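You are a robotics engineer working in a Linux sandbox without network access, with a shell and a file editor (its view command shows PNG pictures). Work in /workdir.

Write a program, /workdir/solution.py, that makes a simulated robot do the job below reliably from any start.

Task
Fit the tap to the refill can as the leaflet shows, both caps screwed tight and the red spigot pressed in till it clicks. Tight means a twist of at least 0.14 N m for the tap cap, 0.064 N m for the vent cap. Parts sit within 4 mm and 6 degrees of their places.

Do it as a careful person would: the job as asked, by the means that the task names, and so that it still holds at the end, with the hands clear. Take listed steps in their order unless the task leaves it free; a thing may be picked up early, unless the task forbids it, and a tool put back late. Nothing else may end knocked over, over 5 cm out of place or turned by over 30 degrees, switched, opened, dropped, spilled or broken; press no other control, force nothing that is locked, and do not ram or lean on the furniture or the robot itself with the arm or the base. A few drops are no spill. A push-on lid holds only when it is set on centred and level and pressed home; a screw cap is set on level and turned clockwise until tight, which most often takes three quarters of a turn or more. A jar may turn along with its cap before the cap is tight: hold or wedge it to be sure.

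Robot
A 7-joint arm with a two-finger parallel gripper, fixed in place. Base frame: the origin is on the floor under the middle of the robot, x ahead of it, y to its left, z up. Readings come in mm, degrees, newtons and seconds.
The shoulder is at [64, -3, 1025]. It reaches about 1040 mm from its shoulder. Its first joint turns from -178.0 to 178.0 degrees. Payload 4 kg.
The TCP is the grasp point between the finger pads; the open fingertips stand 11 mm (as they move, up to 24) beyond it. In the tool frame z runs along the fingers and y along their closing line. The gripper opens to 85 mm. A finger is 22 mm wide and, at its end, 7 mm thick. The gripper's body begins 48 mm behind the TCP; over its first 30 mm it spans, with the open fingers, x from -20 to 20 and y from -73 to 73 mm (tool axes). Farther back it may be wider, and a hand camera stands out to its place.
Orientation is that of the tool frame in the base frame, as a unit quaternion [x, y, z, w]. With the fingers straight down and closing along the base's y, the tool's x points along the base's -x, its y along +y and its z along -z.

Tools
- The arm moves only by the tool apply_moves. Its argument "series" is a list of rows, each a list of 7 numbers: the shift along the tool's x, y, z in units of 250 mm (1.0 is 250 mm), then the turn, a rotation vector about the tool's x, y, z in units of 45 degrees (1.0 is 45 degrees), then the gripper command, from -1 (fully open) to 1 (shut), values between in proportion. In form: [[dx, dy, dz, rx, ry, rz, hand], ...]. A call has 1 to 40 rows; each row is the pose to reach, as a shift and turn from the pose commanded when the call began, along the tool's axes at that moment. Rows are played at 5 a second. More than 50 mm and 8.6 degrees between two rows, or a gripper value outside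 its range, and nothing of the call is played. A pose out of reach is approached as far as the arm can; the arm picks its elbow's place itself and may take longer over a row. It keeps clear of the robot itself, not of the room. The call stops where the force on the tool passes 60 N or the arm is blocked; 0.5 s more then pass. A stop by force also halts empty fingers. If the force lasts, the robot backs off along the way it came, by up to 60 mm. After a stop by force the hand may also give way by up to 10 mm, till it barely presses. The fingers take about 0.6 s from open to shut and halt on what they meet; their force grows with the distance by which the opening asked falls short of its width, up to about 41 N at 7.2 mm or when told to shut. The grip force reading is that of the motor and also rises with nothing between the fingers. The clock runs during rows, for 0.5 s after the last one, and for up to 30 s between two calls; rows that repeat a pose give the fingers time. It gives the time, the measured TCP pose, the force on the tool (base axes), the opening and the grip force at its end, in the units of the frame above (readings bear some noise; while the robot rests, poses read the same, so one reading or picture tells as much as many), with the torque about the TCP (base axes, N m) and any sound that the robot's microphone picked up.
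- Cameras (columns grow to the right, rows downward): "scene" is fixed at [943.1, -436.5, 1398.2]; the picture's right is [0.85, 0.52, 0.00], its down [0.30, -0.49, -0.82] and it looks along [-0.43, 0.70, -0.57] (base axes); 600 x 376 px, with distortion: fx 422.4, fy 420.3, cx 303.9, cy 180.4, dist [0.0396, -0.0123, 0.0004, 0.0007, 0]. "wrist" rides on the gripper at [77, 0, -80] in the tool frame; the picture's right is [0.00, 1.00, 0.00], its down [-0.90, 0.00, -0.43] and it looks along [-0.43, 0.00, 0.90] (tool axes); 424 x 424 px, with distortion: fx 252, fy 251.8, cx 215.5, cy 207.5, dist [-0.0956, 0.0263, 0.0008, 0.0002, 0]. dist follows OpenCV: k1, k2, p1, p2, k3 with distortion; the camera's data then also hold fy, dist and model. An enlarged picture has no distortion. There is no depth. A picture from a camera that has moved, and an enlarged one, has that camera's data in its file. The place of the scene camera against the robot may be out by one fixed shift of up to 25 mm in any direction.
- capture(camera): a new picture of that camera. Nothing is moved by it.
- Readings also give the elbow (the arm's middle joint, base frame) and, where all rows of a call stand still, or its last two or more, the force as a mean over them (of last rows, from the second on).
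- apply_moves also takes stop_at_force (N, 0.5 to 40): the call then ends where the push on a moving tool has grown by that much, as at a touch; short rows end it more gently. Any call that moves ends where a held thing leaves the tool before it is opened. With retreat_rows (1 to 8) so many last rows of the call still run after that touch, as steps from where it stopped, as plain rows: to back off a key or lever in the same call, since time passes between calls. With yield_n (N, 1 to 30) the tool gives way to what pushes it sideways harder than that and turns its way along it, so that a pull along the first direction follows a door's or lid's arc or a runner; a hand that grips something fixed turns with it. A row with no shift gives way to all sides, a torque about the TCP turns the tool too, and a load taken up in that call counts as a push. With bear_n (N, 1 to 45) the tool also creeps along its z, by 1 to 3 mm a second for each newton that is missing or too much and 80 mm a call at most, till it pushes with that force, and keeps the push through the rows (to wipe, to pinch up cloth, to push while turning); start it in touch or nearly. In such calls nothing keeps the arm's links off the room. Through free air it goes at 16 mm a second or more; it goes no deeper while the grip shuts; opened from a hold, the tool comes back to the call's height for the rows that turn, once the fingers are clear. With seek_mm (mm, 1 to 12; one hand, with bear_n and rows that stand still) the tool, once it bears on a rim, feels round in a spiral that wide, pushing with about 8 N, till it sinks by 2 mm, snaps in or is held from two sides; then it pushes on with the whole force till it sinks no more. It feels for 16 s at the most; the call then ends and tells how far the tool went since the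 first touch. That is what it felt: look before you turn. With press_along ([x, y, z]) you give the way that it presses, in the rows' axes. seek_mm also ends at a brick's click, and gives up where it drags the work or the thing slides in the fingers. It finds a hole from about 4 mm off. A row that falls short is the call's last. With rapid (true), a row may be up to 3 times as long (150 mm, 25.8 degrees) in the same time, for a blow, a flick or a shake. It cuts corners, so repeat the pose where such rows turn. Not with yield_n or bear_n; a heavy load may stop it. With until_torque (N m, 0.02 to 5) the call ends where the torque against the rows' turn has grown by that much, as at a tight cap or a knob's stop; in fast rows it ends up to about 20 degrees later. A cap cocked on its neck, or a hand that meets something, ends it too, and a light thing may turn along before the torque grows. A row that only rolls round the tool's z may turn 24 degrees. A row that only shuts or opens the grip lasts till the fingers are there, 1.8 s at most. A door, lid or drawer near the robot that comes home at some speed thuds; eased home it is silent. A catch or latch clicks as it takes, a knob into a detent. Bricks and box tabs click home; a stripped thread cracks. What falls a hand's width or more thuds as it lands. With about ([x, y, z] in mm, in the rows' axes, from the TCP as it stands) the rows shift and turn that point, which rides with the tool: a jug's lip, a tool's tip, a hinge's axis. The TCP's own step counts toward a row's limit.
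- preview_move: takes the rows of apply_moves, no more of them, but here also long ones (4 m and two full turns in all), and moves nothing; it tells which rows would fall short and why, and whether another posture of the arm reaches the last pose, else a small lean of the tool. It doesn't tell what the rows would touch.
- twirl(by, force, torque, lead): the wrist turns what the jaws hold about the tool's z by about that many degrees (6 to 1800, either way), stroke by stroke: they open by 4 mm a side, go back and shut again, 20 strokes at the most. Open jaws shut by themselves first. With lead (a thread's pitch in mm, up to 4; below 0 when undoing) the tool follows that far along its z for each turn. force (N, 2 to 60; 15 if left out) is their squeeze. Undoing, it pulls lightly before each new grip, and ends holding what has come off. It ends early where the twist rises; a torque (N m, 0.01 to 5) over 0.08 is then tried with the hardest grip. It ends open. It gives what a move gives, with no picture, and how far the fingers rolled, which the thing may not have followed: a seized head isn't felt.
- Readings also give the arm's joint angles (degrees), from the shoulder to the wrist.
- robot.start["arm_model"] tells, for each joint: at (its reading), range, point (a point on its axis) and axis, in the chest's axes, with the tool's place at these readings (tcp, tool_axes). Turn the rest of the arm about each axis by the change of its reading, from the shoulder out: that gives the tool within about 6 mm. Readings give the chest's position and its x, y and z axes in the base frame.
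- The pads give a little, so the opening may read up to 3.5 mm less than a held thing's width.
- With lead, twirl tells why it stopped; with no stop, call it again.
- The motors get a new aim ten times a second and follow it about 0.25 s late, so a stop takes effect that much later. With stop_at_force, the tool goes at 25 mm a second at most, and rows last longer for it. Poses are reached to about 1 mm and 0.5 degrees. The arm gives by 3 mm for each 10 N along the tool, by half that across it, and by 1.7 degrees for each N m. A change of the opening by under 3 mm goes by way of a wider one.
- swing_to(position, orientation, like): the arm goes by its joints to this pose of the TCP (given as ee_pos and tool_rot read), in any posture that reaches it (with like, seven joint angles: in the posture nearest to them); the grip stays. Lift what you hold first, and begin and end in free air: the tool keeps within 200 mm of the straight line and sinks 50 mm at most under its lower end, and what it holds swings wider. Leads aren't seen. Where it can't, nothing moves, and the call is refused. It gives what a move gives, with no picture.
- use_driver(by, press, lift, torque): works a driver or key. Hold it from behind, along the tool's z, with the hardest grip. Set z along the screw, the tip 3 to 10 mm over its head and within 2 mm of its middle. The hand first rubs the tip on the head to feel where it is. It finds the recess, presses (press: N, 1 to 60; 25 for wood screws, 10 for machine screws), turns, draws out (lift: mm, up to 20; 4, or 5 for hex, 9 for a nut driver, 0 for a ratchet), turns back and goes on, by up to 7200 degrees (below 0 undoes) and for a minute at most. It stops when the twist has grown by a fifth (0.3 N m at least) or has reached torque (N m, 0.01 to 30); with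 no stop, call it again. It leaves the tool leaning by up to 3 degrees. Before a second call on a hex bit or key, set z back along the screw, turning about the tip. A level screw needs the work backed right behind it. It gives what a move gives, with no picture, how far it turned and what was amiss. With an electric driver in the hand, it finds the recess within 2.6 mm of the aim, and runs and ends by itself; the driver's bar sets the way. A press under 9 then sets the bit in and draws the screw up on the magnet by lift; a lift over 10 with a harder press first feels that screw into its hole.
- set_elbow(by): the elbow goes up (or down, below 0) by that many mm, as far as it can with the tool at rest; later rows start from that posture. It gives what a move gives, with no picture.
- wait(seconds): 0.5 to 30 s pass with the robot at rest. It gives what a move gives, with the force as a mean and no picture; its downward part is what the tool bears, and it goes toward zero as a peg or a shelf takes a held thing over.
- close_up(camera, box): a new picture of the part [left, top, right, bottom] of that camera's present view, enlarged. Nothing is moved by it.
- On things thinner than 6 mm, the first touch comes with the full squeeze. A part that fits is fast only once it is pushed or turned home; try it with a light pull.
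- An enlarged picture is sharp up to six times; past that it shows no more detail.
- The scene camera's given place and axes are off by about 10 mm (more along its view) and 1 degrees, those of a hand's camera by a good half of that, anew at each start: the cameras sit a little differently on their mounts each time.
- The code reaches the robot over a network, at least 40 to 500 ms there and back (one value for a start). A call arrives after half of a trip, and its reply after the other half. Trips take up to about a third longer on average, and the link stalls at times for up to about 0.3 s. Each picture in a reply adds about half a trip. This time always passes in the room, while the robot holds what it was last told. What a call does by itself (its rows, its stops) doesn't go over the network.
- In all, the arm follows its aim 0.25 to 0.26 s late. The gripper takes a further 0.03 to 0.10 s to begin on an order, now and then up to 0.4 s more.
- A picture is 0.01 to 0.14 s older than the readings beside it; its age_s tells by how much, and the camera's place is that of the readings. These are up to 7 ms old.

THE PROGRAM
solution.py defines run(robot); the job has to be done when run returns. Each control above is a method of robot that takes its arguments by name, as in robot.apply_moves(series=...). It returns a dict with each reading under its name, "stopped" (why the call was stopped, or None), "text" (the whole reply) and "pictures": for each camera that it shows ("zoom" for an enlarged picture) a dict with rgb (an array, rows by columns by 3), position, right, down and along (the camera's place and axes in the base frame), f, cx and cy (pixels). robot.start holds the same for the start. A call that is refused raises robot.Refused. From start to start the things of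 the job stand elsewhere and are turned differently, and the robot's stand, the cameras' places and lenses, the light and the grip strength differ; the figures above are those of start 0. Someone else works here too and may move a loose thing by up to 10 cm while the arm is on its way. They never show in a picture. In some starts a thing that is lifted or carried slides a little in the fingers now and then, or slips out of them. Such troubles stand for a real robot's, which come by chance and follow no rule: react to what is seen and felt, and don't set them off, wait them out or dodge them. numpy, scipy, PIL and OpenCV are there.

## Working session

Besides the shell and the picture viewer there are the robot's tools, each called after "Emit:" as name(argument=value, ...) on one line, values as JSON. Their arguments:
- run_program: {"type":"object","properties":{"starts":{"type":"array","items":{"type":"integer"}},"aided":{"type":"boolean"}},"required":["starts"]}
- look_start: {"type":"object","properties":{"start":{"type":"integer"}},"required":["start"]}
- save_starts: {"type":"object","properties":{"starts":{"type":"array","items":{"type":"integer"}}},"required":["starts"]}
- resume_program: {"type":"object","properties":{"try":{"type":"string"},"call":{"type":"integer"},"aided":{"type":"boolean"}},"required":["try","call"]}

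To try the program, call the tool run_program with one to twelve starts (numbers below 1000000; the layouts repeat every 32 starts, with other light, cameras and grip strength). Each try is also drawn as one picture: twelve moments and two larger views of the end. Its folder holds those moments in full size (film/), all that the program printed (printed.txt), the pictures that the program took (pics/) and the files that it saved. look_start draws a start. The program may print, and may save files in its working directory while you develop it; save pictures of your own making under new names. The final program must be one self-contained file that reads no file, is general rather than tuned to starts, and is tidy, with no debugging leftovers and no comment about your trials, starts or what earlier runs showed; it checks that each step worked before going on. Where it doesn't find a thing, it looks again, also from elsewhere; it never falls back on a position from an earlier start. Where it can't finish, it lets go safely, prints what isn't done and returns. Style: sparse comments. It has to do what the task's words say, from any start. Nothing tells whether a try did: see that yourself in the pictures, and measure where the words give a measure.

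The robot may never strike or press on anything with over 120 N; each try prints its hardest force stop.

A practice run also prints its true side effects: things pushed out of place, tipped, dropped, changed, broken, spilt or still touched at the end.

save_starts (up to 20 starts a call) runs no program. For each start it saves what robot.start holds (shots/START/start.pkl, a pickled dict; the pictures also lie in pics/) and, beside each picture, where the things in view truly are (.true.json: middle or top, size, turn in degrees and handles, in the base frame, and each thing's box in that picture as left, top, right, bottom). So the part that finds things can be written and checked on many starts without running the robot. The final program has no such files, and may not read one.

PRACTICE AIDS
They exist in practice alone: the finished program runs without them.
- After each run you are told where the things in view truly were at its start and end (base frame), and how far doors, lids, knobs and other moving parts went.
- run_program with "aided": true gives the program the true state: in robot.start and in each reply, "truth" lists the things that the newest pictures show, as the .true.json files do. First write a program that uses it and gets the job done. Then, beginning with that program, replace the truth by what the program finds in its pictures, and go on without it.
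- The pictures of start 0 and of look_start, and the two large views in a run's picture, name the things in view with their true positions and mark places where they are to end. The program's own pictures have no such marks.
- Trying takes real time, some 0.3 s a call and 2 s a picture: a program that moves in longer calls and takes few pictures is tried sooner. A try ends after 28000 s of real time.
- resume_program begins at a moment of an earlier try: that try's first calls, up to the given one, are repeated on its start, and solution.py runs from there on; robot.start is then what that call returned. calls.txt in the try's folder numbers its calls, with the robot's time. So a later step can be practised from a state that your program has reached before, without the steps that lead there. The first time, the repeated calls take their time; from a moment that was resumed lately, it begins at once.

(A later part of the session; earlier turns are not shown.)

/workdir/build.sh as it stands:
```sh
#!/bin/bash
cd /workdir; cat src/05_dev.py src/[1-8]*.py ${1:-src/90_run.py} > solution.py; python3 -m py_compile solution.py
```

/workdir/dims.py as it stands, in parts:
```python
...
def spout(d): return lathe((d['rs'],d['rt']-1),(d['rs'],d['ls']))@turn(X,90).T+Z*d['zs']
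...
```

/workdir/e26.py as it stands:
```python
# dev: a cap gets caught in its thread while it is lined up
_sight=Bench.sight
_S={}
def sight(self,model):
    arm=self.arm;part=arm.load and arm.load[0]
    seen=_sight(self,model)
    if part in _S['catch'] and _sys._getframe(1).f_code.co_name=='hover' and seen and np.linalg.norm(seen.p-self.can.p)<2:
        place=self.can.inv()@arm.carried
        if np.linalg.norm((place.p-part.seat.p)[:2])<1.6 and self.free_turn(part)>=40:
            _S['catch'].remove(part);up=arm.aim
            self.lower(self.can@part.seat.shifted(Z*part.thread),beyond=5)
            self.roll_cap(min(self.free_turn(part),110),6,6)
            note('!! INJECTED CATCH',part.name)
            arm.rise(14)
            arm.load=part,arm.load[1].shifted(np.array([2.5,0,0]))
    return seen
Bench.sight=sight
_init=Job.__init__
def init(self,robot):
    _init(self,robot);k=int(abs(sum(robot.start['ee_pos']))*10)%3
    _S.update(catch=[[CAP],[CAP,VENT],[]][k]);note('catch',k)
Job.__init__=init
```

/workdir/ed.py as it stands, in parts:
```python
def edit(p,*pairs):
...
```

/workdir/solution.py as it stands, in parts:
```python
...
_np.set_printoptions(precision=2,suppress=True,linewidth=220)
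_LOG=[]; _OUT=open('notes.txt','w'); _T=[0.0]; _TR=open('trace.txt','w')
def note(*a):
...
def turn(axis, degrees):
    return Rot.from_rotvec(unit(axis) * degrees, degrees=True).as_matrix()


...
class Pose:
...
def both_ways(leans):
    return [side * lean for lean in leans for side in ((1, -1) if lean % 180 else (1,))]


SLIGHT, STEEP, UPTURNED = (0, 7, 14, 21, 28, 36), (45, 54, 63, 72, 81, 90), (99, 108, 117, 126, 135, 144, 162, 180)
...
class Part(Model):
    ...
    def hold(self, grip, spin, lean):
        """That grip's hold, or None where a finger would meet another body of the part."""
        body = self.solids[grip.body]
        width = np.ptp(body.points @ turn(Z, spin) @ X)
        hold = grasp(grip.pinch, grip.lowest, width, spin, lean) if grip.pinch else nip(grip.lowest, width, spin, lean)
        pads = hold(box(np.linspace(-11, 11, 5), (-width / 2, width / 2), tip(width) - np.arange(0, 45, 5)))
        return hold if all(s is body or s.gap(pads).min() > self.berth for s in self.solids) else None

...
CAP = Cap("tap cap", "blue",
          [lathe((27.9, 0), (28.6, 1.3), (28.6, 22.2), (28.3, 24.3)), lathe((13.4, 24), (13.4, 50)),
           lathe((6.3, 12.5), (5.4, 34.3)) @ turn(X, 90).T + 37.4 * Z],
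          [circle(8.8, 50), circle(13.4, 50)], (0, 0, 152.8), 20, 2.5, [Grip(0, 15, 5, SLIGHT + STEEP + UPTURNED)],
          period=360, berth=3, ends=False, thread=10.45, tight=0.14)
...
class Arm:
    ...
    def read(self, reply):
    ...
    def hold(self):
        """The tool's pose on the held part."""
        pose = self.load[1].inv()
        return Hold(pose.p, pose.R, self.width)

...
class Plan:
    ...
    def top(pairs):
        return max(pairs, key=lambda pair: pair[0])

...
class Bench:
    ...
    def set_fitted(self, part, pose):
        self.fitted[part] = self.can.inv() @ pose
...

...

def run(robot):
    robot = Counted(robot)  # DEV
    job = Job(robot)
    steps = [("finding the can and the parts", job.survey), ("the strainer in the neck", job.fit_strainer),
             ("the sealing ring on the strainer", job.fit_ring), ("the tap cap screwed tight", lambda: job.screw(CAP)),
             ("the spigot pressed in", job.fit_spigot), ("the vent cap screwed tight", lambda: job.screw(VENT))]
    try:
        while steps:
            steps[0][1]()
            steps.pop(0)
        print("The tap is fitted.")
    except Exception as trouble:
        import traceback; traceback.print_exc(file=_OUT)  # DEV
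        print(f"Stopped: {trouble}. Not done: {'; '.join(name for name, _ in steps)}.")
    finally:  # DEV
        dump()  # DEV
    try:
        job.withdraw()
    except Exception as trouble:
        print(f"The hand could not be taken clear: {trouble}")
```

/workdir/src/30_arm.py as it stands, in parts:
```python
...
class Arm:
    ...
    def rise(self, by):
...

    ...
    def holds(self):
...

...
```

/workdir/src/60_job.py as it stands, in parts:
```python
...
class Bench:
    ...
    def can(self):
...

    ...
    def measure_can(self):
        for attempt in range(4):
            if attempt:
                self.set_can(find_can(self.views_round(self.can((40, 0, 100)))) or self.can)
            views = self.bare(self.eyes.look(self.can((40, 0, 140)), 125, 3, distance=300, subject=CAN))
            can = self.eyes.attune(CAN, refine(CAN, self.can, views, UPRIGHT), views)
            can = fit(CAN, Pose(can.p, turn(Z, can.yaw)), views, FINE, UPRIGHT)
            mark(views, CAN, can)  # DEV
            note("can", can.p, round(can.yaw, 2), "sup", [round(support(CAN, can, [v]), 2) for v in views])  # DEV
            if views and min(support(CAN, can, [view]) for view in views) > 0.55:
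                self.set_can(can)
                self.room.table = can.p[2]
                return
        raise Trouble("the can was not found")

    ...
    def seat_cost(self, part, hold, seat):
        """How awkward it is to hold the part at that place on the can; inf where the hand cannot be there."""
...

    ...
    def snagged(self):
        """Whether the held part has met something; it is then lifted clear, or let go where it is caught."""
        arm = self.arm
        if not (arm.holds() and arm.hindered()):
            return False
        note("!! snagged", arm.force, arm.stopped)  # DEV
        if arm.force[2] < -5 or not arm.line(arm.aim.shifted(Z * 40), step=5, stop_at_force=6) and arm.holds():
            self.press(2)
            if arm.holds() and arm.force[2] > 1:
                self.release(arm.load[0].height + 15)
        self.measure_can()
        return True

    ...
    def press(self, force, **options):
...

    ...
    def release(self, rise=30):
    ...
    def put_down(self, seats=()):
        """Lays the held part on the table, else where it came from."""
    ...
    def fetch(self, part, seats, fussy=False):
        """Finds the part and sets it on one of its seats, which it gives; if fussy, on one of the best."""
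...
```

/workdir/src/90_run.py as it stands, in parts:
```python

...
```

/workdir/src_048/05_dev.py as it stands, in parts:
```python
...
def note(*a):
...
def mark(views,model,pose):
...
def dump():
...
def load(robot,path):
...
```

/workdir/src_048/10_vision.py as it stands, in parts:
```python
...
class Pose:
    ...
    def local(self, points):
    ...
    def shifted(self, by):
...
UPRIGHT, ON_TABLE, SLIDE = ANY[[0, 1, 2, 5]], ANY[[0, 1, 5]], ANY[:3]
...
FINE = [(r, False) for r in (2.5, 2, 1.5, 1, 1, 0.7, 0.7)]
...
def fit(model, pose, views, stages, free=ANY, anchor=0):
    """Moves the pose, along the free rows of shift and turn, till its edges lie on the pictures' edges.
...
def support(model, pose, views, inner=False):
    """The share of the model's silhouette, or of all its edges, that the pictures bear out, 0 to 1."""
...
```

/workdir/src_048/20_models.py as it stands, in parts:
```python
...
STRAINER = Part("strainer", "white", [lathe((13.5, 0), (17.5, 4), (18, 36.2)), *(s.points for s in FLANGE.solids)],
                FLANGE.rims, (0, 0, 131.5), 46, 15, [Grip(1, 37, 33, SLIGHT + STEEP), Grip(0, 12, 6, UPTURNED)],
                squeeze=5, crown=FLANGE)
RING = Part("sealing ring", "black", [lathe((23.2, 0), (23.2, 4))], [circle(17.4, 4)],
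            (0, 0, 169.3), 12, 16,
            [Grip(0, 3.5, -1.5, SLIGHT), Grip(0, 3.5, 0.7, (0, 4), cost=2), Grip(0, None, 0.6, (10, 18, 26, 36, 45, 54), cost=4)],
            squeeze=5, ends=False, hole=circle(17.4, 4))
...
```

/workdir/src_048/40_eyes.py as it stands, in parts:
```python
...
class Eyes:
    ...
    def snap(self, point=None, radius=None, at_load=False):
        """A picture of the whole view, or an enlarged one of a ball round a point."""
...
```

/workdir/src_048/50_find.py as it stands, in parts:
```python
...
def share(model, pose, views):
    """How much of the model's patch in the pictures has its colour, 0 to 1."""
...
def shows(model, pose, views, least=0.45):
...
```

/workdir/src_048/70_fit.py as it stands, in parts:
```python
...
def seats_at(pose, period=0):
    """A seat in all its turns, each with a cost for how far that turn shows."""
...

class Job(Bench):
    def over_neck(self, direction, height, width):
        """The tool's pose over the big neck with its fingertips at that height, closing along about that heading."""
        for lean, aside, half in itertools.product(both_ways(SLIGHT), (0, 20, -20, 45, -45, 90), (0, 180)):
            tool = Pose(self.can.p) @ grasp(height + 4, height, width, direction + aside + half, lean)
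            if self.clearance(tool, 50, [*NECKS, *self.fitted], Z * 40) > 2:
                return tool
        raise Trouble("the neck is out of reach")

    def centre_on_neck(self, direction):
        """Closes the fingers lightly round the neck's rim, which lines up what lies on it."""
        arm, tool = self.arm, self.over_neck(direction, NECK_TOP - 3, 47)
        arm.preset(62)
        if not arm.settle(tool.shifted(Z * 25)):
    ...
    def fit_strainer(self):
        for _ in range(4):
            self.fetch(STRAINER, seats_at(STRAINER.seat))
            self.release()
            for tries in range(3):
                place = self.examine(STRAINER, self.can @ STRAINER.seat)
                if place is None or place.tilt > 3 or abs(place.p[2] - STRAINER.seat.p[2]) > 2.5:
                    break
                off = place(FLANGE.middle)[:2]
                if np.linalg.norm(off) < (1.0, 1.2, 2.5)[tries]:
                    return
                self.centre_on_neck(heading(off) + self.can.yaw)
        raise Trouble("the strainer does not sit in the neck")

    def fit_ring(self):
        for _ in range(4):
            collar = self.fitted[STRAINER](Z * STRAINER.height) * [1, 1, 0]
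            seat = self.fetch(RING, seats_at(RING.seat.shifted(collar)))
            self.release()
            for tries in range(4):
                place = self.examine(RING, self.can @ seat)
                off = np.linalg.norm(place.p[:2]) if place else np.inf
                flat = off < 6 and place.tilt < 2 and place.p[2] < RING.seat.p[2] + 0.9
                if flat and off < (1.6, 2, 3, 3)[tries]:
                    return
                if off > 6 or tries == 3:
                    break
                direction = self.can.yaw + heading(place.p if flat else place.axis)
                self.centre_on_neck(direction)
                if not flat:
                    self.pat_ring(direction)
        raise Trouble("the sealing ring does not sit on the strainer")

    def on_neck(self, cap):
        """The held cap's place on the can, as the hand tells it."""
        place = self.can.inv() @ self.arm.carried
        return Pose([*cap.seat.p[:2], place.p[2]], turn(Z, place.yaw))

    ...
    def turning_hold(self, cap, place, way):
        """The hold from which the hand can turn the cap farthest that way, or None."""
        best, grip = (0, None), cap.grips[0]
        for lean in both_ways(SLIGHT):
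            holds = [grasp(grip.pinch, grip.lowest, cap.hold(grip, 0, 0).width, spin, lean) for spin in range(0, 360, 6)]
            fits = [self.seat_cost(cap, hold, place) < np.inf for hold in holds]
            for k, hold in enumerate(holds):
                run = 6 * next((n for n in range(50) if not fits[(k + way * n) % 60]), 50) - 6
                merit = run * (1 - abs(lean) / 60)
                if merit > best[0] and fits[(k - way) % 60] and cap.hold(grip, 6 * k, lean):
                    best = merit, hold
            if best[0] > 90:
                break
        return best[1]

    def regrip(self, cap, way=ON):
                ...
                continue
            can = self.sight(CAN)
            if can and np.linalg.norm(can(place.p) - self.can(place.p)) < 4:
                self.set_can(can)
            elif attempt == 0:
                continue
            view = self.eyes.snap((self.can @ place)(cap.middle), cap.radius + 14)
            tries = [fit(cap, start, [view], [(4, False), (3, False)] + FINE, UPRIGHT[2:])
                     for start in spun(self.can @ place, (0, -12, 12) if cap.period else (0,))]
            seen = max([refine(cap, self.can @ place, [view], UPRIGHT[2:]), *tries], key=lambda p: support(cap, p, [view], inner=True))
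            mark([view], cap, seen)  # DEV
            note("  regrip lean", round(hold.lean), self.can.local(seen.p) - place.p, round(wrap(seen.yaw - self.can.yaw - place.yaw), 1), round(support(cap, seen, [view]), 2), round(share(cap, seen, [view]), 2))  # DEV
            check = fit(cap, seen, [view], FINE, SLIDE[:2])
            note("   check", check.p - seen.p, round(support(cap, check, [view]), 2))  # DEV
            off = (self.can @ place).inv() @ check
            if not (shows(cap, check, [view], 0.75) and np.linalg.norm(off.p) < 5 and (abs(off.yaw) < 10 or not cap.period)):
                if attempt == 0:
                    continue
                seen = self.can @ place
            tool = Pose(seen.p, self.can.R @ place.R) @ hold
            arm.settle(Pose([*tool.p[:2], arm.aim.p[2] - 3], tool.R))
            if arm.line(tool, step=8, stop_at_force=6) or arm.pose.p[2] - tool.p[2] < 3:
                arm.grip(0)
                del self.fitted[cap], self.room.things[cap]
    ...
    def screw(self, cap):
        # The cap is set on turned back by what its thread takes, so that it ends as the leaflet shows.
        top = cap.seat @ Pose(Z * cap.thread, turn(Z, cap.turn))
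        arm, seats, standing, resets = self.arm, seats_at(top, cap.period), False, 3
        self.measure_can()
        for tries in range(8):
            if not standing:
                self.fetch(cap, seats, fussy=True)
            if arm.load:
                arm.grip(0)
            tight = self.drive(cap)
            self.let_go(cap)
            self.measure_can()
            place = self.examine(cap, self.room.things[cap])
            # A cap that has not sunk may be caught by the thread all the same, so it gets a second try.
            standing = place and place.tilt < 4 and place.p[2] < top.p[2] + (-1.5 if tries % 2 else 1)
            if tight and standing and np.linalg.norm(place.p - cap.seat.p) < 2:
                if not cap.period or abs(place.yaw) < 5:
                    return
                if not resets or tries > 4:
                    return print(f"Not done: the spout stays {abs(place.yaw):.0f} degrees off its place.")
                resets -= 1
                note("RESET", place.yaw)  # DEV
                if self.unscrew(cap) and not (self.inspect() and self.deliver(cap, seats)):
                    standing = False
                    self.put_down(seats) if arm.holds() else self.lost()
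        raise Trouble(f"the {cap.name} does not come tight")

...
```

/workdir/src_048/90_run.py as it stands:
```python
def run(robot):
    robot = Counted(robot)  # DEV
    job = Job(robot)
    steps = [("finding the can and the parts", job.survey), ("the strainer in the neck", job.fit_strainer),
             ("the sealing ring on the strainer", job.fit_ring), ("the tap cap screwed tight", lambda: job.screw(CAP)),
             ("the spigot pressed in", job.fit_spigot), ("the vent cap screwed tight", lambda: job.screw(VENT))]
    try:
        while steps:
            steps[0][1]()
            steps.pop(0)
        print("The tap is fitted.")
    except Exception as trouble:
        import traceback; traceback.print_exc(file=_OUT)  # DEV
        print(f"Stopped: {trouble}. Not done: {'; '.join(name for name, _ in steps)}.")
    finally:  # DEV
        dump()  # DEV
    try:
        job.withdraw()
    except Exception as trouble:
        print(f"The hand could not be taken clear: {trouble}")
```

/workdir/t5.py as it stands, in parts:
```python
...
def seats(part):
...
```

```bash
cd /workdir; cat src/40_eyes.py; grep -n "^def support" -A48 src/10_vision.py; grep -n "def shows" -A8 src/*.py
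```

```text
# ---------------------------------------------------------------- looking

def grown(mask, pixels):
    return cv2.distanceTransform((~mask).astype(np.uint8), cv2.DIST_L2, 3) <= pixels


def largest_blob(view, colour):
    """The middle and area of the largest patch of that colour, and whether all of it is in view."""
    count, labels, stats, middles = cv2.connectedComponentsWithStats((view.shade(colour) > 0.5).astype(np.uint8))
    if count < 2:
        return None, 0, False
    k = 1 + stats[1:, cv2.CC_STAT_AREA].argmax()
    rim = grown(labels == k, 3)
    whole = not (rim & view.blind).any() and not rim[[0, -1]].any() and not rim[:, [0, -1]].any()
    return middles[k], stats[k, cv2.CC_STAT_AREA], whole


def guess_can(views):
    """Roughly where the can is, from the size of the largest yellow patch."""
    best = None
    for view in views:
        middle, area, _ = largest_blob(view, "yellow")
        size = np.sqrt(area) / view.f
        if size > 0.07 and (best is None or size > best[0]):
            best = size, view.pose(view.rays(middle) * 165 / size)


class Eyes:
    """The hand camera."""
    SIGHT = unit(np.array([0, -0.28, 1]))

    def __init__(self, robot, arm, room):
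        self.robot, self.arm, self.room = robot, arm, room
        self.lens = robot.start["pictures"]["wrist"]
        self.given = arm.pose.inv() @ View(self.lens).given
        self.mount, self.known = Pose(), np.diag([3.6, 3.6, 1.4, 0.3, 0.3, 0.2])

    def attune(self, model, pose, views):
        """Refines the camera's place along with a thing's pose in pictures from three sides; gives that pose."""
        def remount(mount):
            for view in views:
                view.pose = view.given @ mount

        mount, better, moved = self.mount, pose, np.zeros(6)
        for reach, by_colour in FINE:
            remount(mount)
            step, known = robust_step(misses(model, better, views, reach, by_colour), np.eye(12), reach,
                                      block_diag(0.15 * ANY, self.known), np.r_[np.zeros(6), self.known @ moved])
            moved += step[6:]
            mount, better = mount @ nudge(step[6:]), stepped(model, better, step)
        remount(mount)
        note("  attune", moved, [round(support(model, better, [view]), 2) for view in views])  # DEV
        if len(views) < 3 or min(support(model, better, [view]) for view in views) < 0.7:
            remount(self.mount)
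            return pose
        self.mount, self.known = mount, np.linalg.inv(np.linalg.inv(known)[6:, 6:])
        return better

    def snap(self, point=None, radius=None, at_load=False):
        """A picture of the whole view, or an enlarged one of a ball round a point."""
        rows, columns = self.lens["rgb"].shape[:2]
        corner, side = np.zeros(2), min(rows, columns)
        if radius:
            v = (self.arm.pose @ self.given @ self.mount).local(point)
            xy, depth = v[:2] / max(v[2], 20), max(v[2], 20)
            xy = xy * (1 + self.lens["dist"][0] * min(xy @ xy, 1))
            side = np.clip(2 * radius * self.lens["f"] / depth, 70, side)
            middle = xy * self.lens["f"] + [self.lens["cx"], self.lens["cy"]]
            corner = np.clip(middle - side / 2, 0, [columns - side, rows - side])
        reply = self.robot.close_up(camera="wrist", box=[int(c) for c in (*corner, *(corner + side))])
        view = View(reply["pictures"]["zoom"])
        view.tool = Pose(self.arm.pose.p, view.given.R @ self.given.R.T)
        view.given = view.tool @ self.given
        view.pose = view.given @ self.mount
        hand = Model("black", [*finger_bodies(self.arm.width), lathe((40, -75), (40, -67))])
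        margin = 1.3 if self.mount.p.any() else 9
        view.blind = grown(hand.mask(view.tool, view), margin * view.f / 110)
        if self.arm.load and not at_load:
            part, held = self.arm.load
            view.blind |= grown(part.mask(view.tool @ held, view), 4 * view.f / 110)
        keep(_sys._getframe(1).f_code.co_name + "<" + _sys._getframe(2).f_code.co_name, view)  # DEV
        return view

    def viewpoint(self, point, distance, elevations, unlike=(), subject=None):
        """A nearby, clear pose of the tool that looks at the point, from another side than before."""
        arm, options = self.arm, []
        camera = (self.given @ self.mount).inv()
        for bearing, elevation in itertools.product(range(0, 360, 20), elevations):
            back = turn(Z, bearing) @ turn(Y, -elevation) @ X
            apart = min([angle(back, v.pose.p - point) for v in unlike], default=90)
            for spin in range(0, 360, 30):
                tool = Pose(point + back * distance, turn(back, spin) @ shortest_turn(self.SIGHT, -back)) @ camera
                if arm.reaches(tool, 140, 40):
                    cost = (abs(arm.roll(tool) - arm.joints[6]) / 150 + np.linalg.norm(tool.p - arm.pose.p) / 400
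                            + max(0, 42 - apart) / 5 + angle(tool.axis, -Z) / 60)
                    options.append((cost, len(options), tool, back))
        points = arm.points()
        for _, _, tool, back in sorted(options):
            sight = point + back * np.arange(45, distance, 15)[:, None]
            if self.room.gap(tool(points)) > 30 and self.room.gap(sight, [subject], table=False) > 18:
                return tool
        return None

    def look(self, point, radius, count, distance=240, elevations=(55, 65, 75), subject=None, before=()):
        """Enlarged pictures of a place from several sides."""
        views = []
        for _ in range(count):
            for far, angles in ((distance, elevations), (distance + 70, range(35, 90, 10))):
                tool = self.viewpoint(point, far, angles, [*before, *views], subject)
                if tool:
                    self.arm.travel(tool)
                    views.append(self.snap(point, radius))
                    break
        return views

    def overview(self, bearing, radius, lean, roll, lower=0):
        """A wide picture from high up, at that bearing from the robot."""
        arm, out = self.arm, turn(Z, bearing)
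        tool = arm.rolled(arm.shoulder + out @ [radius, 0, 130 - lower], out @ unit(np.array([*lean, -1.0])), roll)
        arm.travel(tool)
        return self.snap()
348:def support(model, pose, views, inner=False):
349-    """The share of the model's silhouette, or of all its edges, that the pictures bear out, 0 to 1."""
350-    hits = []
351-    for view in views:
352-        m = match(model, pose, view, 1.2, False)
353-        if m:
354-            near = np.abs(m["miss"]) < max(0.45, 1.0 / m["scale"])
355-            hits.append((near * ramp(m["strength"], 0, 0.4))[m["outer"] | inner])
356-    hits = np.concatenate(hits) if hits else []
357-    return float(np.mean(hits)) if len(hits) >= 10 else 0.0
358-
359-
360-def calibrate(views):
361-    """From features seen in several pictures: the hand camera's place against its given one, and their points."""
362-    sift = cv2.SIFT_create(contrastThreshold=0.02, enable_precise_upscale=True)
363-    features = [sift.detectAndCompute(cv2.cvtColor(v.rgb, cv2.COLOR_RGB2GRAY), (~v.blind).astype(np.uint8))
364-                for v in views]
365-    pairs = []
366-    for i, j in itertools.combinations(range(len(views)), 2):
367-        (ka, da), (kb, db) = features[i], features[j]
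368-        if len(ka) > 1 and len(kb) > 1:
369-            pairs += [(i, j, *views[i].rays(ka[m.queryIdx].pt), *views[j].rays(kb[m.trainIdx].pt))
370-                      for m, second in cv2.BFMatcher().knnMatch(da, db, k=2) if m.distance < 0.7 * second.distance]
371-    if len(pairs) < 200:
372-        return None, None
373-    pairs = np.array(pairs)
374-    i, j, a, b = pairs[:, 0].astype(int), pairs[:, 1].astype(int), pairs[:, 2:5], pairs[:, 5:]
375-    axes, eyes = np.array([v.given.R for v in views]), np.array([v.given.p for v in views])
376-    f = np.array([v.f for v in views])
377-
378-    def sights(x):
379-        R, eye = axes @ nudge(x).R, eyes + axes @ x[:3]
380-        return R, eye[i], eye[j] - eye[i], np.einsum("nij,nj->ni", R[i], a), np.einsum("nij,nj->ni", R[j], b)
381-
382-    def misfit(x):
383-        R, _, base, ra, rb = sights(x)
384-        la = np.einsum("nji,nj->ni", R[i], np.cross(base, rb))[:, :2] / f[i, None]
385-        lb = np.einsum("nji,nj->ni", R[j], np.cross(base, ra))[:, :2] / f[j, None]
386-        return (ra * np.cross(base, rb)).sum(1) / np.sqrt((la ** 2 + lb ** 2).sum(1) + 1e-9)
387-
388-    x = np.zeros(6)
389-    for width in (3, 1, 0.3):
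390-        x = least_squares(misfit, x, loss="cauchy", f_scale=width).x
391-    good = np.abs(misfit(x)) < 1
392-    note("CAL", len(good), good.sum(), x.round(2))  # DEV
393-    if good.sum() < 150:
394-        return None, None
395-    _, eye, base, ra, rb = sights(x)
396-    across = np.cross(ra, rb)
src/50_find.py:214:def shows(model, pose, views, least=0.45):
src/50_find.py-215-    edges, colour = support(model, pose, views), share(model, pose, views)
src/50_find.py-216-    return edges > least and colour > 0.4 or edges > 0.8 and colour > 0.12
src/50_find.py-217-
src/50_find.py-218-
src/50_find.py-219-def refine(part, pose, views, free=ANY):
src/50_find.py-220-    """The pose fitted from a guess that is some millimetres off."""
src/50_find.py-221-    coarse = [(min(reach, 4.5) if part is RING else reach, True) for reach, _ in COARSE]
src/50_find.py-222-    tries = [fit(part, pose, views, coarse + FINE, free), fit(part, pose, views, [(4, False), (3, False)] + FINE, free)]
```

```bash
cd /workdir; sed -n 286,308p src/60_job.py; cat ed.py; cat e22.py; cat final.sh
```

```text
        for _ in range(3):
            if merit(pose) > 0.8:
                break
            starts = [centre.turned(turn(across, swing), pinch).shifted(down * slide)
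                      for swing in (0, -12, 12, -25, 25) for slide in (0, -5, 5, 10)]
            starts += spun(centre, (-40, -20, 20, 40) if part.period else ())
            tries = [pose] + [refine(part, start, [view]) for start in starts]
            centre = pose = max(tries, key=lambda p: merit(p) + 0.5 * overlap(part, p, [view]))
            if pose is tries[0]:
                break
        now = view.tool.inv() @ pose
        mark([view], part, pose)  # DEV
        note("  in hand", now(part.middle) - held(part.middle), Rot.from_matrix(now.R @ held.R.T).as_rotvec(degrees=True), round(support(part, pose, [view]), 2), round(support(part, pose, [view], True), 2), round(share(part, pose, [view]), 2), arm.width)  # DEV
        if shows(part, pose, [view]):
            arm.load = part, now
        return True

    def sight(self, model):
        """The can's pose by one picture, from where the hand is, of the can or of its tap cap; or None."""
        pose = self.room.things[model]
        if model is CAN:
            views = self.bare([self.eyes.snap()])
            seen = refine(CAN, pose, views, ON_TABLE)
def edit(p,*pairs):
    p='/workdir/src/'+p;s=open(p).read()
    for a,b in pairs:
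        if isinstance(a,tuple):
            i=s.index(a[0]);j=s.index(a[1],i) if a[1] else len(s);s=s[:i]+b+s[j:]
        else:
            assert s.count(a)==1,(p,a,s.count(a));s=s.replace(a,b)
    open(p,'w').write(s)

_fetch=Job.fetch
def _f(self,part,seats,fussy=False,_n=[0]):
    if part is CAP and not _n[0]:
        _n[0]=1; top=min(seats,key=seats.get); seats=seats_at(top@Pose(R=turn(Z,15 if self.can.yaw>0 else -15)),360)
    return _fetch(self,part,seats,fussy)
Job.fetch=_f
#!/bin/sh
# builds the stripped solution.py
cat src/[1-9]*.py | grep -v '# DEV$' > solution.py
python3 lint.py solution.py
```

```bash
cd /workdir; python3 - <<'E'
import re,glob
n=0
for f in sorted(glob.glob('runs/0[34][0-9]_start*/notes.txt')):
    t=open(f).read()
    v=[(round(float(m.group(2))),float(m.group(1))) for m in re.finditer(r'examine tap cap \[\s*\S+\s+\S+\s+(15[1-4]\.\d*)\s*\] tilt \S+ yaw (\S+)',t)]
    n+=bool(v)
    if len(v)>1: print(f.split('/')[1],v,'INJ' if 'INJECT' in t else '')
print(n)
E
cat > /tmp/q.py <<'E'
exec(open('/workdir/solution.py').read().split('def run(')[0].replace("open('notes.txt','w')","open('/dev/null','w')").replace("open('trace.txt','w')","open('/dev/null','w')"))
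for lean in both_ways(SLIGHT): print(lean,[s for s in range(0,180,6) if CAP.hold(CAP.grips[0],s,lean)])
E
python3 /tmp/q.py
```

```text
044_start18 [(2, 152.6), (25, 152.8), (-5, 152.71), (-1, 152.68), (2, 152.63)] 
044_start54 [(-1, 152.69), (29, 153.07), (-1, 152.73)] 
045_start104 [(-15, 152.39), (16, 152.81), (2, 152.2)] 
045_start106 [(16, 152.41), (1, 152.41)] 
045_start54 [(15, 152.66), (-15, 152.31), (-16, 152.53), (2, 153.04)] 
045_start71 [(-10, 152.76), (27, 153.02), (6, 152.28), (0, 152.67)] 
045_start96 [(-14, 152.44), (0, 152.51)] 
045_start97 [(44, 152.72), (2, 152.53)] 
046_start18 [(4, 152.92), (32, 153.21), (-16, 152.47)] 
049_start56 [(9, 152.28), (28, 153.43), (26, 153.55), (30, 153.43)] INJ
65
0 [0, 6, 12, 18, 24, 30, 36, 42, 48, 132, 138, 144, 150, 156, 162, 168, 174]
7 [0, 6, 12, 18, 24, 30, 36, 42, 126, 132, 138, 144, 150, 156, 162, 168, 174]
-7 [0, 6, 12, 18, 24, 30, 36, 42, 48, 54, 138, 144, 150, 156, 162, 168, 174]
14 [0, 6, 12, 18, 24, 30, 36, 42, 126, 132, 138, 144, 150, 156, 162, 168, 174]
-14 [0, 6, 12, 18, 24, 30, 36, 42, 48, 54, 138, 144, 150, 156, 162, 168, 174]
21 [0, 6, 12, 18, 24, 30, 36, 120, 126, 132, 138, 144, 150, 156, 162, 168, 174]
-21 [0, 6, 12, 18, 24, 30, 36, 42, 48, 54, 60, 144, 150, 156, 162, 168, 174]
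28 [0, 6, 12, 18, 24, 30, 36, 114, 120, 126, 132, 138, 144, 150, 156, 162, 168, 174]
-28 [0, 6, 12, 18, 24, 30, 36, 42, 48, 54, 60, 66, 144, 150, 156, 162, 168, 174]
36 [0, 6, 12, 18, 24, 30, 36, 114, 120, 126, 132, 138, 144, 150, 156, 162, 168, 174]
-36 [0, 6, 12, 18, 24, 30, 36, 42, 48, 54, 60, 66, 144, 150, 156, 162, 168, 174]
```

```bash
cd /workdir; cp -r src src_049; cat > /tmp/e.py <<'E'
exec(open('/workdir/ed.py').read())
edit('60_job.py',
('''            self.press(2)
            if arm.holds() and arm.force[2] > 1:
                self.release(arm.load[0].height + 15)
''','''            for _ in range(6):
                if arm.holds():
                    self.press(3)
                if arm.holds() and arm.force[2] > 1:
                    self.release(arm.load[0].height + 15)
'''))
edit('70_fit.py',
('''class Job(Bench):
''','''class Job(Bench):
    def __init__(self, robot):
        super().__init__(robot)
        self.ring_fresh, self.flaws = False, []

'''),
('''        for _ in range(4):
            collar = self.fitted[STRAINER](Z * STRAINER.height) * [1, 1, 0]
            seat = self.fetch(RING, seats_at(RING.seat.shifted(collar)))
            self.release()
''','''        for attempt in range(4):
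            seat = RING.seat.shifted(self.fitted[STRAINER](Z * STRAINER.height) * [1, 1, 0])
            if attempt or RING not in self.fitted:
                self.fetch(RING, seats_at(seat))
                self.release()
'''),
('''                if flat and off < (1.6, 2, 3, 3)[tries]:
                    return
''','''                if flat and off < (1.6, 2, 3, 3)[tries]:
                    self.ring_fresh = True
                    return
'''),
('''    def on_neck(self, cap):
''','''    def ring_shows(self):
        """Lifts the held cap a little and looks under it for the sealing ring."""
        self.arm.rise(28)
        ring = self.room.things[RING]
        views = [self.eyes.snap(ring(RING.middle), RING.radius + 14)]
        seen = fit(RING, ring, views, [(3, False)] + FINE, SLIDE[:2])
        mark(views, RING, seen)  # DEV
        note("  ring under cap", self.can.local(seen.p), round(support(RING, seen, views), 2), round(share(RING, seen, views), 2))  # DEV
        return shows(RING, seen, views, 0.6) and np.linalg.norm(self.can.local(seen.p)[:2]) < 3

    def hover(self, part, seats):
        """A tap cap that comes for a second time goes on only once the sealing ring is seen to be in its place."""
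        fresh, self.ring_fresh = self.ring_fresh, False
        seat = super().hover(part, seats)
        if part is not CAP or fresh or not seat:
            return seat
        if self.ring_shows() or not self.arm.holds():
            return super().hover(part, seats)
        self.put_down(seats)
        if np.linalg.norm((self.last_seen[CAP] - self.can.p)[:2]) > 50:
            self.fit_ring()
        return None

    def on_neck(self, cap):
'''),
('''                merit = run * (1 - abs(lean) / 60)
                if merit > best[0] and fits[(k - way) % 60] and cap.hold(grip, 6 * k, lean):
                    best = merit, hold
''','''                # A loose cap may swing by itself, so the fingers keep well off the spout.
                merit = run * (1 - abs(lean) / 60) * (1 if clear[k - 4] and clear[(k + 4) % 60] else 0.3)
                if merit > best[0] and fits[(k - way) % 60] and clear[k]:
                    best = merit, hold
'''),
('''            fits = [self.seat_cost(cap, hold, place) < np.inf for hold in holds]
''','''            fits = [self.seat_cost(cap, hold, place) < np.inf for hold in holds]
            clear = [cap.hold(grip, spin, lean) for spin in range(0, 360, 6)]
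'''),
('''(0, -12, 12) if cap.period else (0,))]
            seen = max''','''both_ways((0, 12, 24)) if cap.period else (0,))]
            seen = max'''),
('(abs(off.yaw) < 10 or not cap.period)','(abs(off.yaw) < 22 or not cap.period)'),
('seats_at(top, cap.period), False, 3','seats_at(top, cap.period), False, 5'),
('''        for tries in range(8):
            if not standing''','''        for tries in range(11):
            if not standing'''),
('''                if not resets or tries > 4:
                    return print(f"Not done: the spout stays {abs(place.yaw):.0f} degrees off its place.")
''','''                if not resets or tries > 7:
                    return self.flaws.append(f"the spout turned as the leaflet shows (it is {abs(place.yaw):.0f} degrees off)")
'''))
edit('90_run.py',
('''        print("The tap is fitted.")
''',''),
('''        print(f"Stopped: {trouble}. Not done: {'; '.join(name for name, _ in steps)}.")
''','''        print(f"Stopped: {trouble}.")
'''),
('''        dump()  # DEV
''','''        dump()  # DEV
    left = job.flaws + [name for name, _ in steps]
    print(f"Not done: {'; '.join(left)}." if left else "The tap is fitted.")
'''))
E
python3 /tmp/e.py; grep -n "def both_ways" -A3 src/*.py; grep -n "def share" -A14 src/*.py; sed -n '/def snagged/,/return True/p' src/60_job.py
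```

```text
src/20_models.py:5:def both_ways(leans):
src/20_models.py-6-    return [side * lean for lean in leans for side in ((1, -1) if lean % 180 else (1,))]
src/20_models.py-7-
src/20_models.py-8-
src/50_find.py:18:def share(model, pose, views):
src/50_find.py-19-    """How much of the model's patch in the pictures has its colour, 0 to 1."""
src/50_find.py-20-    shades = np.concatenate([[], *(view.shade(model.colour)[model.mask(pose, view) & ~view.blind] for view in views)])
src/50_find.py-21-    return float(shades.mean()) if len(shades) > 100 else 0.0
src/50_find.py-22-
src/50_find.py-23-
src/50_find.py-24-def find_can(views):
src/50_find.py-25-    """The can's pose in wide pictures, or None."""
src/50_find.py-26-    rough = guess_can(views)
src/50_find.py-27-    if rough is None:
src/50_find.py-28-        return None
src/50_find.py-29-    normal, right, used = 0.01 * np.eye(3), 0.01 * rough, []
src/50_find.py-30-    for view in views:
src/50_find.py-31-        middle, area, whole = largest_blob(view, "yellow")
src/50_find.py-32-        if area > 1200:
    def snagged(self):
        """Whether the held part has met something; it is then lifted clear, or let go where it is caught."""
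        arm = self.arm
        if not (arm.holds() and arm.hindered()):
            return False
        note("!! snagged", arm.force, arm.stopped)  # DEV
        if arm.force[2] < -5 or not arm.line(arm.aim.shifted(Z * 40), step=5, stop_at_force=6) and arm.holds():
            for _ in range(6):
                if arm.holds():
                    self.press(3)
                if arm.holds() and arm.force[2] > 1:
                    self.release(arm.load[0].height + 15)
        self.measure_can()
        return True
```

```bash
cd /workdir; grep -H "catch " runs/049_start*/notes.txt; cat > e27.py <<'E'
_fit_ring=Job.fit_ring
def _fr(self):
    if _S['k']==1 and not _S.get('skipped'):
        _S['skipped']=1; note('!! INJECTED: ring left out'); self.set_fitted(RING,self.can@RING.seat); self.ring_fresh=True; return
    return _fit_ring(self)
Job.fit_ring=_fr
_fetch=Job.fetch
def _f(self,part,seats,fussy=False):
    if part is CAP and _S['k']==2 and not _S.get('wrong'):
        _S['wrong']=1; note('!! INJECTED: wrong set-on'); top=min(seats,key=seats.get); seats=seats_at(top@Pose(R=turn(Z,-9)),360)
    return _fetch(self,part,seats,fussy)
Job.fetch=_f
E
sed 's/_S.update(catch=\[\[CAP\],\[CAP,VENT\],\[\]\]\[k\])/_S.update(k=k,catch=[[CAP],[],[]][k])/' e26.py > /tmp/r27.py; cat e27.py src/90_run.py >> /tmp/r27.py; grep -n "_S.update" /tmp/r27.py; ./build.sh /tmp/r27.py; python3 -c "import ast;ast.parse(open('/workdir/solution.py').read())"
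```

```text
runs/049_start48/notes.txt:[0] catch 1
runs/049_start49/notes.txt:[0] catch 2
runs/049_start50/notes.txt:[0] catch 0
runs/049_start51/notes.txt:[0] catch 2
runs/049_start52/notes.txt:[0] catch 1
runs/049_start56/notes.txt:[0] catch 0
21:    _S.update(k=k,catch=[[CAP],[],[]][k]);note('catch',k)
```

Emit:
run_program(starts=[48,56,49,52,50])

```text
start 48: the program ran to its end; ended at 1122 s after 538 calls; force stops 0; side effects: none; picture: runs/050_start48/film.png
truly, at the start (base frame, mm): refill can middle [451.0, 438.0, 823.0], turned -105.0 degrees; strainer cup middle [749.0, 131.0, 771.0], turned -135.0 degrees; sealing ring middle [629.0, 89.0, 764.0], turned -58.0 degrees; tap cap middle [556.0, 286.0, 765.0], turned -51.0 degrees; tap spigot middle [727.0, 189.0, 771.0], turned -53.0 degrees; vent cap middle [812.0, 96.0, 758.0], turned -73.0 degrees; soap bar middle [67.0, 534.0, 751.0], turned -41.0 degrees; sample flask middle [133.0, 594.0, 750.0], turned -48.0 degrees
truly, at the end (base frame, mm): refill can middle [446.0, 441.0, 823.0], turned -109.0 degrees; sealing ring middle [629.0, 89.0, 764.0], turned -58.0 degrees; tap cap middle [465.0, 506.0, 918.0], turned -147.0 degrees; tap spigot middle [467.0, 503.0, 941.0], turned -28.0 degrees; vent cap middle [437.0, 413.0, 896.0], turned -120.0 degrees; soap bar middle [67.0, 534.0, 751.0], turned -41.0 degrees; sample flask middle [133.0, 594.0, 750.0], turned -48.0 degrees
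Not done: the spout turned as the leaflet shows (it is 82 degrees off).

start 56: the program ran to its end; ended at 1087 s after 612 calls; force stops 0; side effects: none; picture: runs/050_start56/film.png
truly, at the start (base frame, mm): refill can middle [340.0, 561.0, 823.0], turned -67.0 degrees; strainer cup middle [690.0, 288.0, 771.0], turned -27.0 degrees; sealing ring middle [608.0, 213.0, 764.0], turned -44.0 degrees; tap cap middle [536.0, 458.0, 765.0], turned -165.0 degrees; tap spigot middle [762.0, 143.0, 761.0], turned -130.0 degrees; vent cap middle [564.0, 350.0, 748.0], turned 6.0 degrees
truly, at the end (base frame, mm): refill can middle [341.0, 561.0, 823.0], turned -69.0 degrees; tap cap middle [314.0, 620.0, 918.0], turned -69.0 degrees; tap spigot middle [318.0, 622.0, 941.0], turned -70.0 degrees; vent cap middle [351.0, 533.0, 896.0], turned -138.0 degrees
The tap is fitted.

start 49: the program ran to its end; ended at 1948 s after 1050 calls; force stops 0; side effects: none; picture: runs/050_start49/film.png
truly, at the start (base frame, mm): refill can middle [327.0, 430.0, 823.0], turned 105.0 degrees; strainer cup middle [754.0, 64.0, 761.0], turned -89.0 degrees; sealing ring middle [529.0, 175.0, 764.0], turned -41.0 degrees; tap cap middle [491.0, 328.0, 765.0], turned -115.0 degrees; tap spigot middle [580.0, 219.0, 771.0], turned 121.0 degrees; vent cap middle [431.0, 288.0, 748.0], turned -110.0 degrees; tap parts board middle [600.0, 192.0, 758.0], turned -41.0 degrees
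truly, at the end (base frame, mm): refill can middle [334.0, 425.0, 823.0], turned 102.0 degrees; tap cap middle [352.0, 363.0, 918.0], turned 103.0 degrees; tap spigot middle [348.0, 362.0, 941.0], turned 104.0 degrees; vent cap middle [328.0, 455.0, 896.0], turned -117.0 degrees; tap parts board middle [600.0, 192.0, 758.0], turned -41.0 degrees
The tap is fitted.

start 52: the program ran to its end; ended at 911 s after 438 calls; force stops 0; side effects: none; picture: runs/050_start52/film.png
truly, at the start (base frame, mm): refill can middle [264.0, 557.0, 823.0], turned 97.0 degrees; strainer cup middle [460.0, 332.0, 761.0], turned -98.0 degrees; sealing ring middle [532.0, 168.0, 764.0], turned -45.0 degrees; tap cap middle [644.0, 216.0, 775.0], turned 30.0 degrees; tap spigot middle [467.0, 137.0, 761.0], turned -1.0 degrees; vent cap middle [519.0, 289.0, 748.0], turned 75.0 degrees
truly, at the end (base frame, mm): refill can middle [266.0, 558.0, 823.0], turned 94.0 degrees; tap cap middle [273.0, 493.0, 918.0], turned 97.0 degrees; tap spigot middle [270.0, 493.0, 941.0], turned 98.0 degrees; vent cap middle [264.0, 587.0, 896.0], turned 27.0 degrees
The tap is fitted.

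start 50: the program ran to its end; ended at 753 s after 377 calls; force stops 0; side effects: none; picture: runs/050_start50/film.png
truly, at the start (base frame, mm): refill can middle [300.0, 508.0, 823.0], turned -97.0 degrees; strainer cup middle [613.0, 64.0, 761.0], turned 116.0 degrees; sealing ring middle [469.0, 205.0, 764.0], turned -49.0 degrees; tap cap middle [374.0, 341.0, 765.0], turned 93.0 degrees; tap spigot middle [563.0, 309.0, 771.0], turned 165.0 degrees; vent cap middle [709.0, 156.0, 748.0], turned -90.0 degrees; tap parts board middle [542.0, 212.0, 758.0], turned -49.0 degrees; tap leaflet middle [705.0, 401.0, 873.0], turned -47.0 degrees
truly, at the end (base frame, mm): refill can middle [296.0, 510.0, 823.0], turned -99.0 degrees; tap cap middle [302.0, 575.0, 918.0], turned -96.0 degrees; vent cap middle [291.0, 481.0, 896.0], turned -112.0 degrees; tap parts board middle [542.0, 212.0, 758.0], turned -49.0 degrees; tap leaflet middle [705.0, 401.0, 873.0], turned -47.0 degrees
The tap is fitted.
```

```bash
cd /workdir; for s in 48 49 52 56 50; do echo == $s; grep -E "examine (tap|seal)|RESET|INJECT|TURNED|ring under|snagged|put down|recognise (tap|seal)|blocked" runs/050_start$s/notes.txt | cut -c1-130; done
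```

```text
== 48
[124] !! INJECTED: ring left out
[152]   recognise tap cap [558.72 288.36 764.49] tilt 0.1 yaw -51 sup 0.84 ov 0.93 sh 0.93
[275] examine tap cap [ -0.05   0.09 161.74] tilt 0.1 yaw -57.6 0.84 0.84
[321] examine tap cap [ -0.19  -0.02 161.42] tilt 0.1 yaw -37.3 0.86 0.84
[406] examine tap cap [ -0.14  -0.29 157.47] tilt 0.1 yaw 59.8 0.9 0.85
[452] examine tap cap [ -0.06  -0.37 157.61] tilt 0.0 yaw 63.7 0.9 0.85
[500] examine tap cap [ -0.03  -0.18 157.53] tilt 0.1 yaw 55.9 0.89 0.84
[547] examine tap cap [ -0.21  -0.42 157.91] tilt 0.0 yaw 56.5 0.88 0.84
[583] examine tap cap [ -0.24  -0.32 157.56] tilt 0.0 yaw 59.6 0.9 0.85
[632] examine tap cap [ -0.13  -0.15 157.9 ] tilt 0.1 yaw 34.3 0.88 0.84
[727] examine tap cap [ -0.43  -0.23 153.34] tilt 0.1 yaw 130.2 0.9 0.85
[762] examine tap cap [ -0.08  -0.19 153.95] tilt 0.1 yaw 133.6 0.89 0.83
[791] TURNED 60.71736416616757
[824] examine tap cap [ -0.44  -0.29 152.22] tilt 0.2 yaw 81.8 0.88 0.83
[1082] TURNED 447.7497532976147
== 49
[126]   recognise sealing ring [528.93 174.8  763.82] tilt 0.9 yaw 5 sup 0.92 ov 0.72 sh 0.98
[166] examine sealing ring [ -1.26   0.05 168.98] tilt 0.3 yaw -3.2 0.98 0.97
[177] !! INJECTED: wrong set-on
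[190]   recognise tap cap [494.46 326.19 764.56] tilt 0.1 yaw -115 sup 0.95 ov 0.96 sh 0.96
[282] examine tap cap [  0.09   0.23 161.31] tilt 0.1 yaw -74.6 0.99 0.87
[403] TURNED 757.3501497484643
[427] examine tap cap [  0.08  -0.12 152.5 ] tilt 0.1 yaw -8.3 0.99 0.88
[427] RESET -8.29551288225544
[553]   ring under cap [ -0.28  -0.89 168.99] 1.0 0.95
[698] TURNED 767.4317526942375
[722] examine tap cap [ -0.2    0.13 152.01] tilt 0.1 yaw -13.3 0.99 0.87
[722] RESET -13.267122218955539
[874]   ring under cap [  0.9   -0.2  168.99] 1.0 0.95
[996] TURNED 727.4871116783734
[1021] examine tap cap [ -0.1    0.13 153.12] tilt 0.1 yaw 25.8 0.97 0.88
[1021] RESET 25.77388154416049
[1167]   ring under cap [  0.41   0.07 168.99] 1.0 0.96
[1296] TURNED 726.5058142154394
[1320] examine tap cap [ -0.05   0.16 152.79] tilt 0.2 yaw 28.9 0.98 0.89
[1320] RESET 28.91631207789836
[1484]   ring under cap [ -0.6    0.75 168.99] 1.0 0.98
[1632] TURNED 752.1305181529185
[1656] examine tap cap [  0.04   0.51 152.11] tilt 0.2 yaw 0.6 0.99 0.88
[1917] TURNED 457.5084175029444
== 52
[121] !! INJECTED: ring left out
[146]   recognise tap cap [641.99 219.19 774.42] tilt 0.2 yaw 30 sup 0.94 ov 0.95 sh 0.95
[197]   recognise tap cap [570.45 301.81 769.95] tilt 11.6 yaw 57 sup 0.99 ov 0.93 sh 0.93
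[229]   ring under cap [  0.    0.  169.3] 0.0 0.0
[229] put down [431.72 412.14 739.53] 0 tool lean 8
[263] examine sealing ring [  0.4    0.36 165.88] tilt 1.0 yaw -2.8 0.85 0.02
[274]   recognise sealing ring [224.75 456.93 951.84] tilt 63.9 yaw -129 sup 1.0 ov 0.56 sh 1.0
[287]   recognise sealing ring [170.35 516.41 971.63] tilt 78.6 yaw 40 sup 1.0 ov 0.01 sh 0.02
[304]   recognise sealing ring [532.4  167.6  763.75] tilt 0.8 yaw 3 sup 0.89 ov 0.74 sh 0.97
[349] examine sealing ring [  1.42   0.68 169.13] tilt 0.6 yaw -1.4 0.95 0.95
[364]   recognise tap cap [430.99 412.32 764.52] tilt 0.1 yaw 61 sup 0.95 ov 0.92 sh 0.93
[389]   recognise tap cap [456.78 476.54 764.74] tilt 0.3 yaw 93 sup 0.99 ov 0.96 sh 0.97
[405]   recognise tap cap [456.57 476.75 764.5 ] tilt 0.2 yaw 62 sup 0.96 ov 0.9 sh 0.9
[567] TURNED 755.8548325449738
[594] examine tap cap [ -0.07  -0.05 152.8 ] tilt 0.2 yaw 3.2 0.98 0.84
[859] TURNED 469.85801397758377
== 56
[118]   recognise sealing ring [607.84 212.74 764.02] tilt 1.2 yaw 7 sup 0.99 ov 0.83 sh 0.97
[156] examine sealing ring [ -0.09   0.56 166.33] tilt 4.8 yaw -0.0 0.82 0.02
[165]   recognise sealing ring [315.48 620.6  907.26] tilt 2.9 yaw 3 sup 0.97 ov 0.01 sh 0.02
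[177]   recognise sealing ring [315.62 620.6  908.33] tilt 3.9 yaw -4 sup 0.89 ov 0.01 sh 0.01
[205]   recognise sealing ring [239.56 554.9  741.77] tilt 0.7 yaw -2 sup 0.94 ov 0.66 sh 0.98
[245] examine sealing ring [ -0.83  -1.31 170.88] tilt 6.1 yaw 0.2 0.93 0.94
[272] examine sealing ring [ -0.34  -0.01 168.93] tilt 0.8 yaw 1.2 0.96 0.95
[299]   recognise tap cap [536.64 454.05 764.87] tilt 0.2 yaw -166 sup 0.94 ov 0.94 sh 0.94
[449] TURNED 761.8041861162658
[475] examine tap cap [ -0.23  -0.04 152.28] tilt 0.1 yaw -13.6 1.0 0.83
[475] RESET -13.585693177521636
[636]   ring under cap [  0.58  -0.69 168.91] 1.0 0.98
[760] TURNED 748.2280308223985
[788] examine tap cap [ -0.25  -0.15 152.63] tilt 0.1 yaw -0.1 0.99 0.83
[1052] TURNED 451.7849838458499
== 50
[120]   recognise sealing ring [468.61 205.33 763.98] tilt 1.2 yaw 3 sup 0.96 ov 0.64 sh 0.99
[168] examine sealing ring [  0.39  -1.19 169.13] tilt 1.0 yaw -2.0 0.99 0.96
[192]   recognise tap cap [369.92 340.46 764.48] tilt 0.2 yaw 93 sup 0.97 ov 0.96 sh 0.96
[240] !! INJECTED CATCH tap cap
[246] !! snagged [ -0.18  -0.73 -19.19] None
[282]   recognise tap cap [305.78 574.81 927.16] tilt 0.3 yaw -94 sup 0.97 ov 0.9 sh 0.9
[321] examine tap cap [ -0.38   0.14 162.2 ] tilt 0.1 yaw 2.4 0.98 0.9
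[452] TURNED 721.7658093804471
[483] examine tap cap [ -0.16   0.14 152.63] tilt 0.1 yaw 2.6 1.0 0.88
[720] TURNED 449.8597544412848
```

```bash
cd /workdir; awk -F'[][]' '$2>=150 && $2<=410' runs/050_start48/notes.txt | grep -v -E "travel|attune" | cut -c1-160; python3 vm.py 050:48 'inspect|regrip|examine' 5 300 160 410
```

```text
[152]   recognise tap cap [558.72 288.36 764.49] tilt 0.1 yaw -51 sup 0.84 ov 0.93 sh 0.93
[152]   holds 71 0.5
[152] pick tap cap lean 0 w 57 tool lean 0 leeway 1.0 roll 54
[159]   hover [0.65 0.64 0.  ] 0.86 0.82
[165]   gripped 56.4 21.6 [ 0.13 -0.03 -0.06]
[167]   in hand [-0.01 -0.12  0.77] [ -0.3    0.63 -19.94] 0.94 0.78 0.79 56.4
[167] carry 13 [(22, 24), (37, 56), (31, 50), (25, 40), (23, 29), (22, 23), (25, 25), (22, 22), (21, 22), (22, 27), (22, 31)]
[178]   in hand [-0.15  0.02 -0.06] [ 0.24 -0.21 20.26] 0.98 0.81 0.68 56.4
[178]   target [-0.17 -0.32  0.  ] -0.66 0.89 0.7
[178] carry 5 [(7, 0), (11, 12), (8, 7), (8, 8), (10, 12)]
[184]   in hand [ 0.03 -0.05  0.  ] [ -0.02  -0.07 -19.13] 0.94 0.8 0.72 56.4
[184]   target [-0.03 -0.02  0.  ] 0.24 0.83 0.75
[184] carry 5 [(7, 0), (8, 7), (7, 3), (7, 3), (8, 7)]
[193]   in hand [ 0.03  0.06 -0.03] [ -0.42  -0.06 -46.7 ] 0.99 0.81 0.68 56.4
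[193]   target [-0.15  0.15  0.  ] -0.59 0.9 0.71
[193] carry 5 [(11, 0), (13, 11), (12, 7), (12, 7), (13, 10)]
[200]   in hand [ 0.01 -0.03  0.09] [-0.08  0.19 -4.38] 0.98 0.79 0.74 56.4
[200]   target [0.21 0.36 0.  ] -0.23 0.72 0.58
[206]   in hand [ 0.38 -0.06 -0.04] [ 0.09 -1.34 -0.25] 0.95 0.82 0.76 56.4
[206]   target [0.32 0.68 0.  ] -0.18 0.75 0.58
[212]   lowered [ 0.16  0.44 -0.98] 1.5 [0.2 1.3 0. ] False
[220]   rolled 100 of 100 [ -0.36   0.43 160.87] yaw -67 T 0.04 [-0.2 -0.1  6.7] 55.9 J [  40.7 -143.3] 
[237]   target [0.21 0.67 0.  ] -0.05 0.99 0.67
[237]   regrip lean 0 [0.   0.   0.28] -2.2 0.91 0.85
[237]    check [ 0.02 -0.06  0.  ] 0.9
[260] can [467.02 500.43 739.46] -105.22 sup [0.95, 0.94, 0.95]
[275] examine tap cap [ -0.05   0.09 161.74] tilt 0.1 yaw -57.6 0.84 0.84
[285]   target [-0.3  0.6  0. ] 0.3 0.96 0.7
[285]   regrip lean 0 [ 0.    0.   -0.13] -1.7 0.78 0.87
[285]    check [-0.16 -0.18  0.  ] 0.9
[308] can [466.37 500.1  739.54] -105.01 sup [0.94, 0.95, 0.98]
[321] examine tap cap [ -0.19  -0.02 161.42] tilt 0.1 yaw -37.3 0.86 0.84
[329]   target [0.33 0.48 0.  ] 0.17 0.95 0.82
[329]   regrip lean 0 [ 0.    0.   -0.53] -7.7 0.93 0.88
[329]    check [-0.17 -0.19  0.  ] 0.96
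[352]   rolled 260 of 260 [ -0.37  -0.35 157.1 ] yaw 55 T 0.05 [-2.8 -2.5  7.7] 54.1 J [  32.3 -147.4] 
[370]   target [-0.39  0.48  0.  ] -0.1 0.89 0.92
[370]   regrip lean 0 [ 0.    0.   -0.22] 0.1 0.67 0.88
[370]    check [ 0.03 -0.53  0.  ] 0.93
[394] can [466.62 500.41 739.89] -104.9 sup [0.95, 0.91, 0.94]
[406] examine tap cap [ -0.14  -0.29 157.47] tilt 0.1 yaw 59.8 0.9 0.85
```

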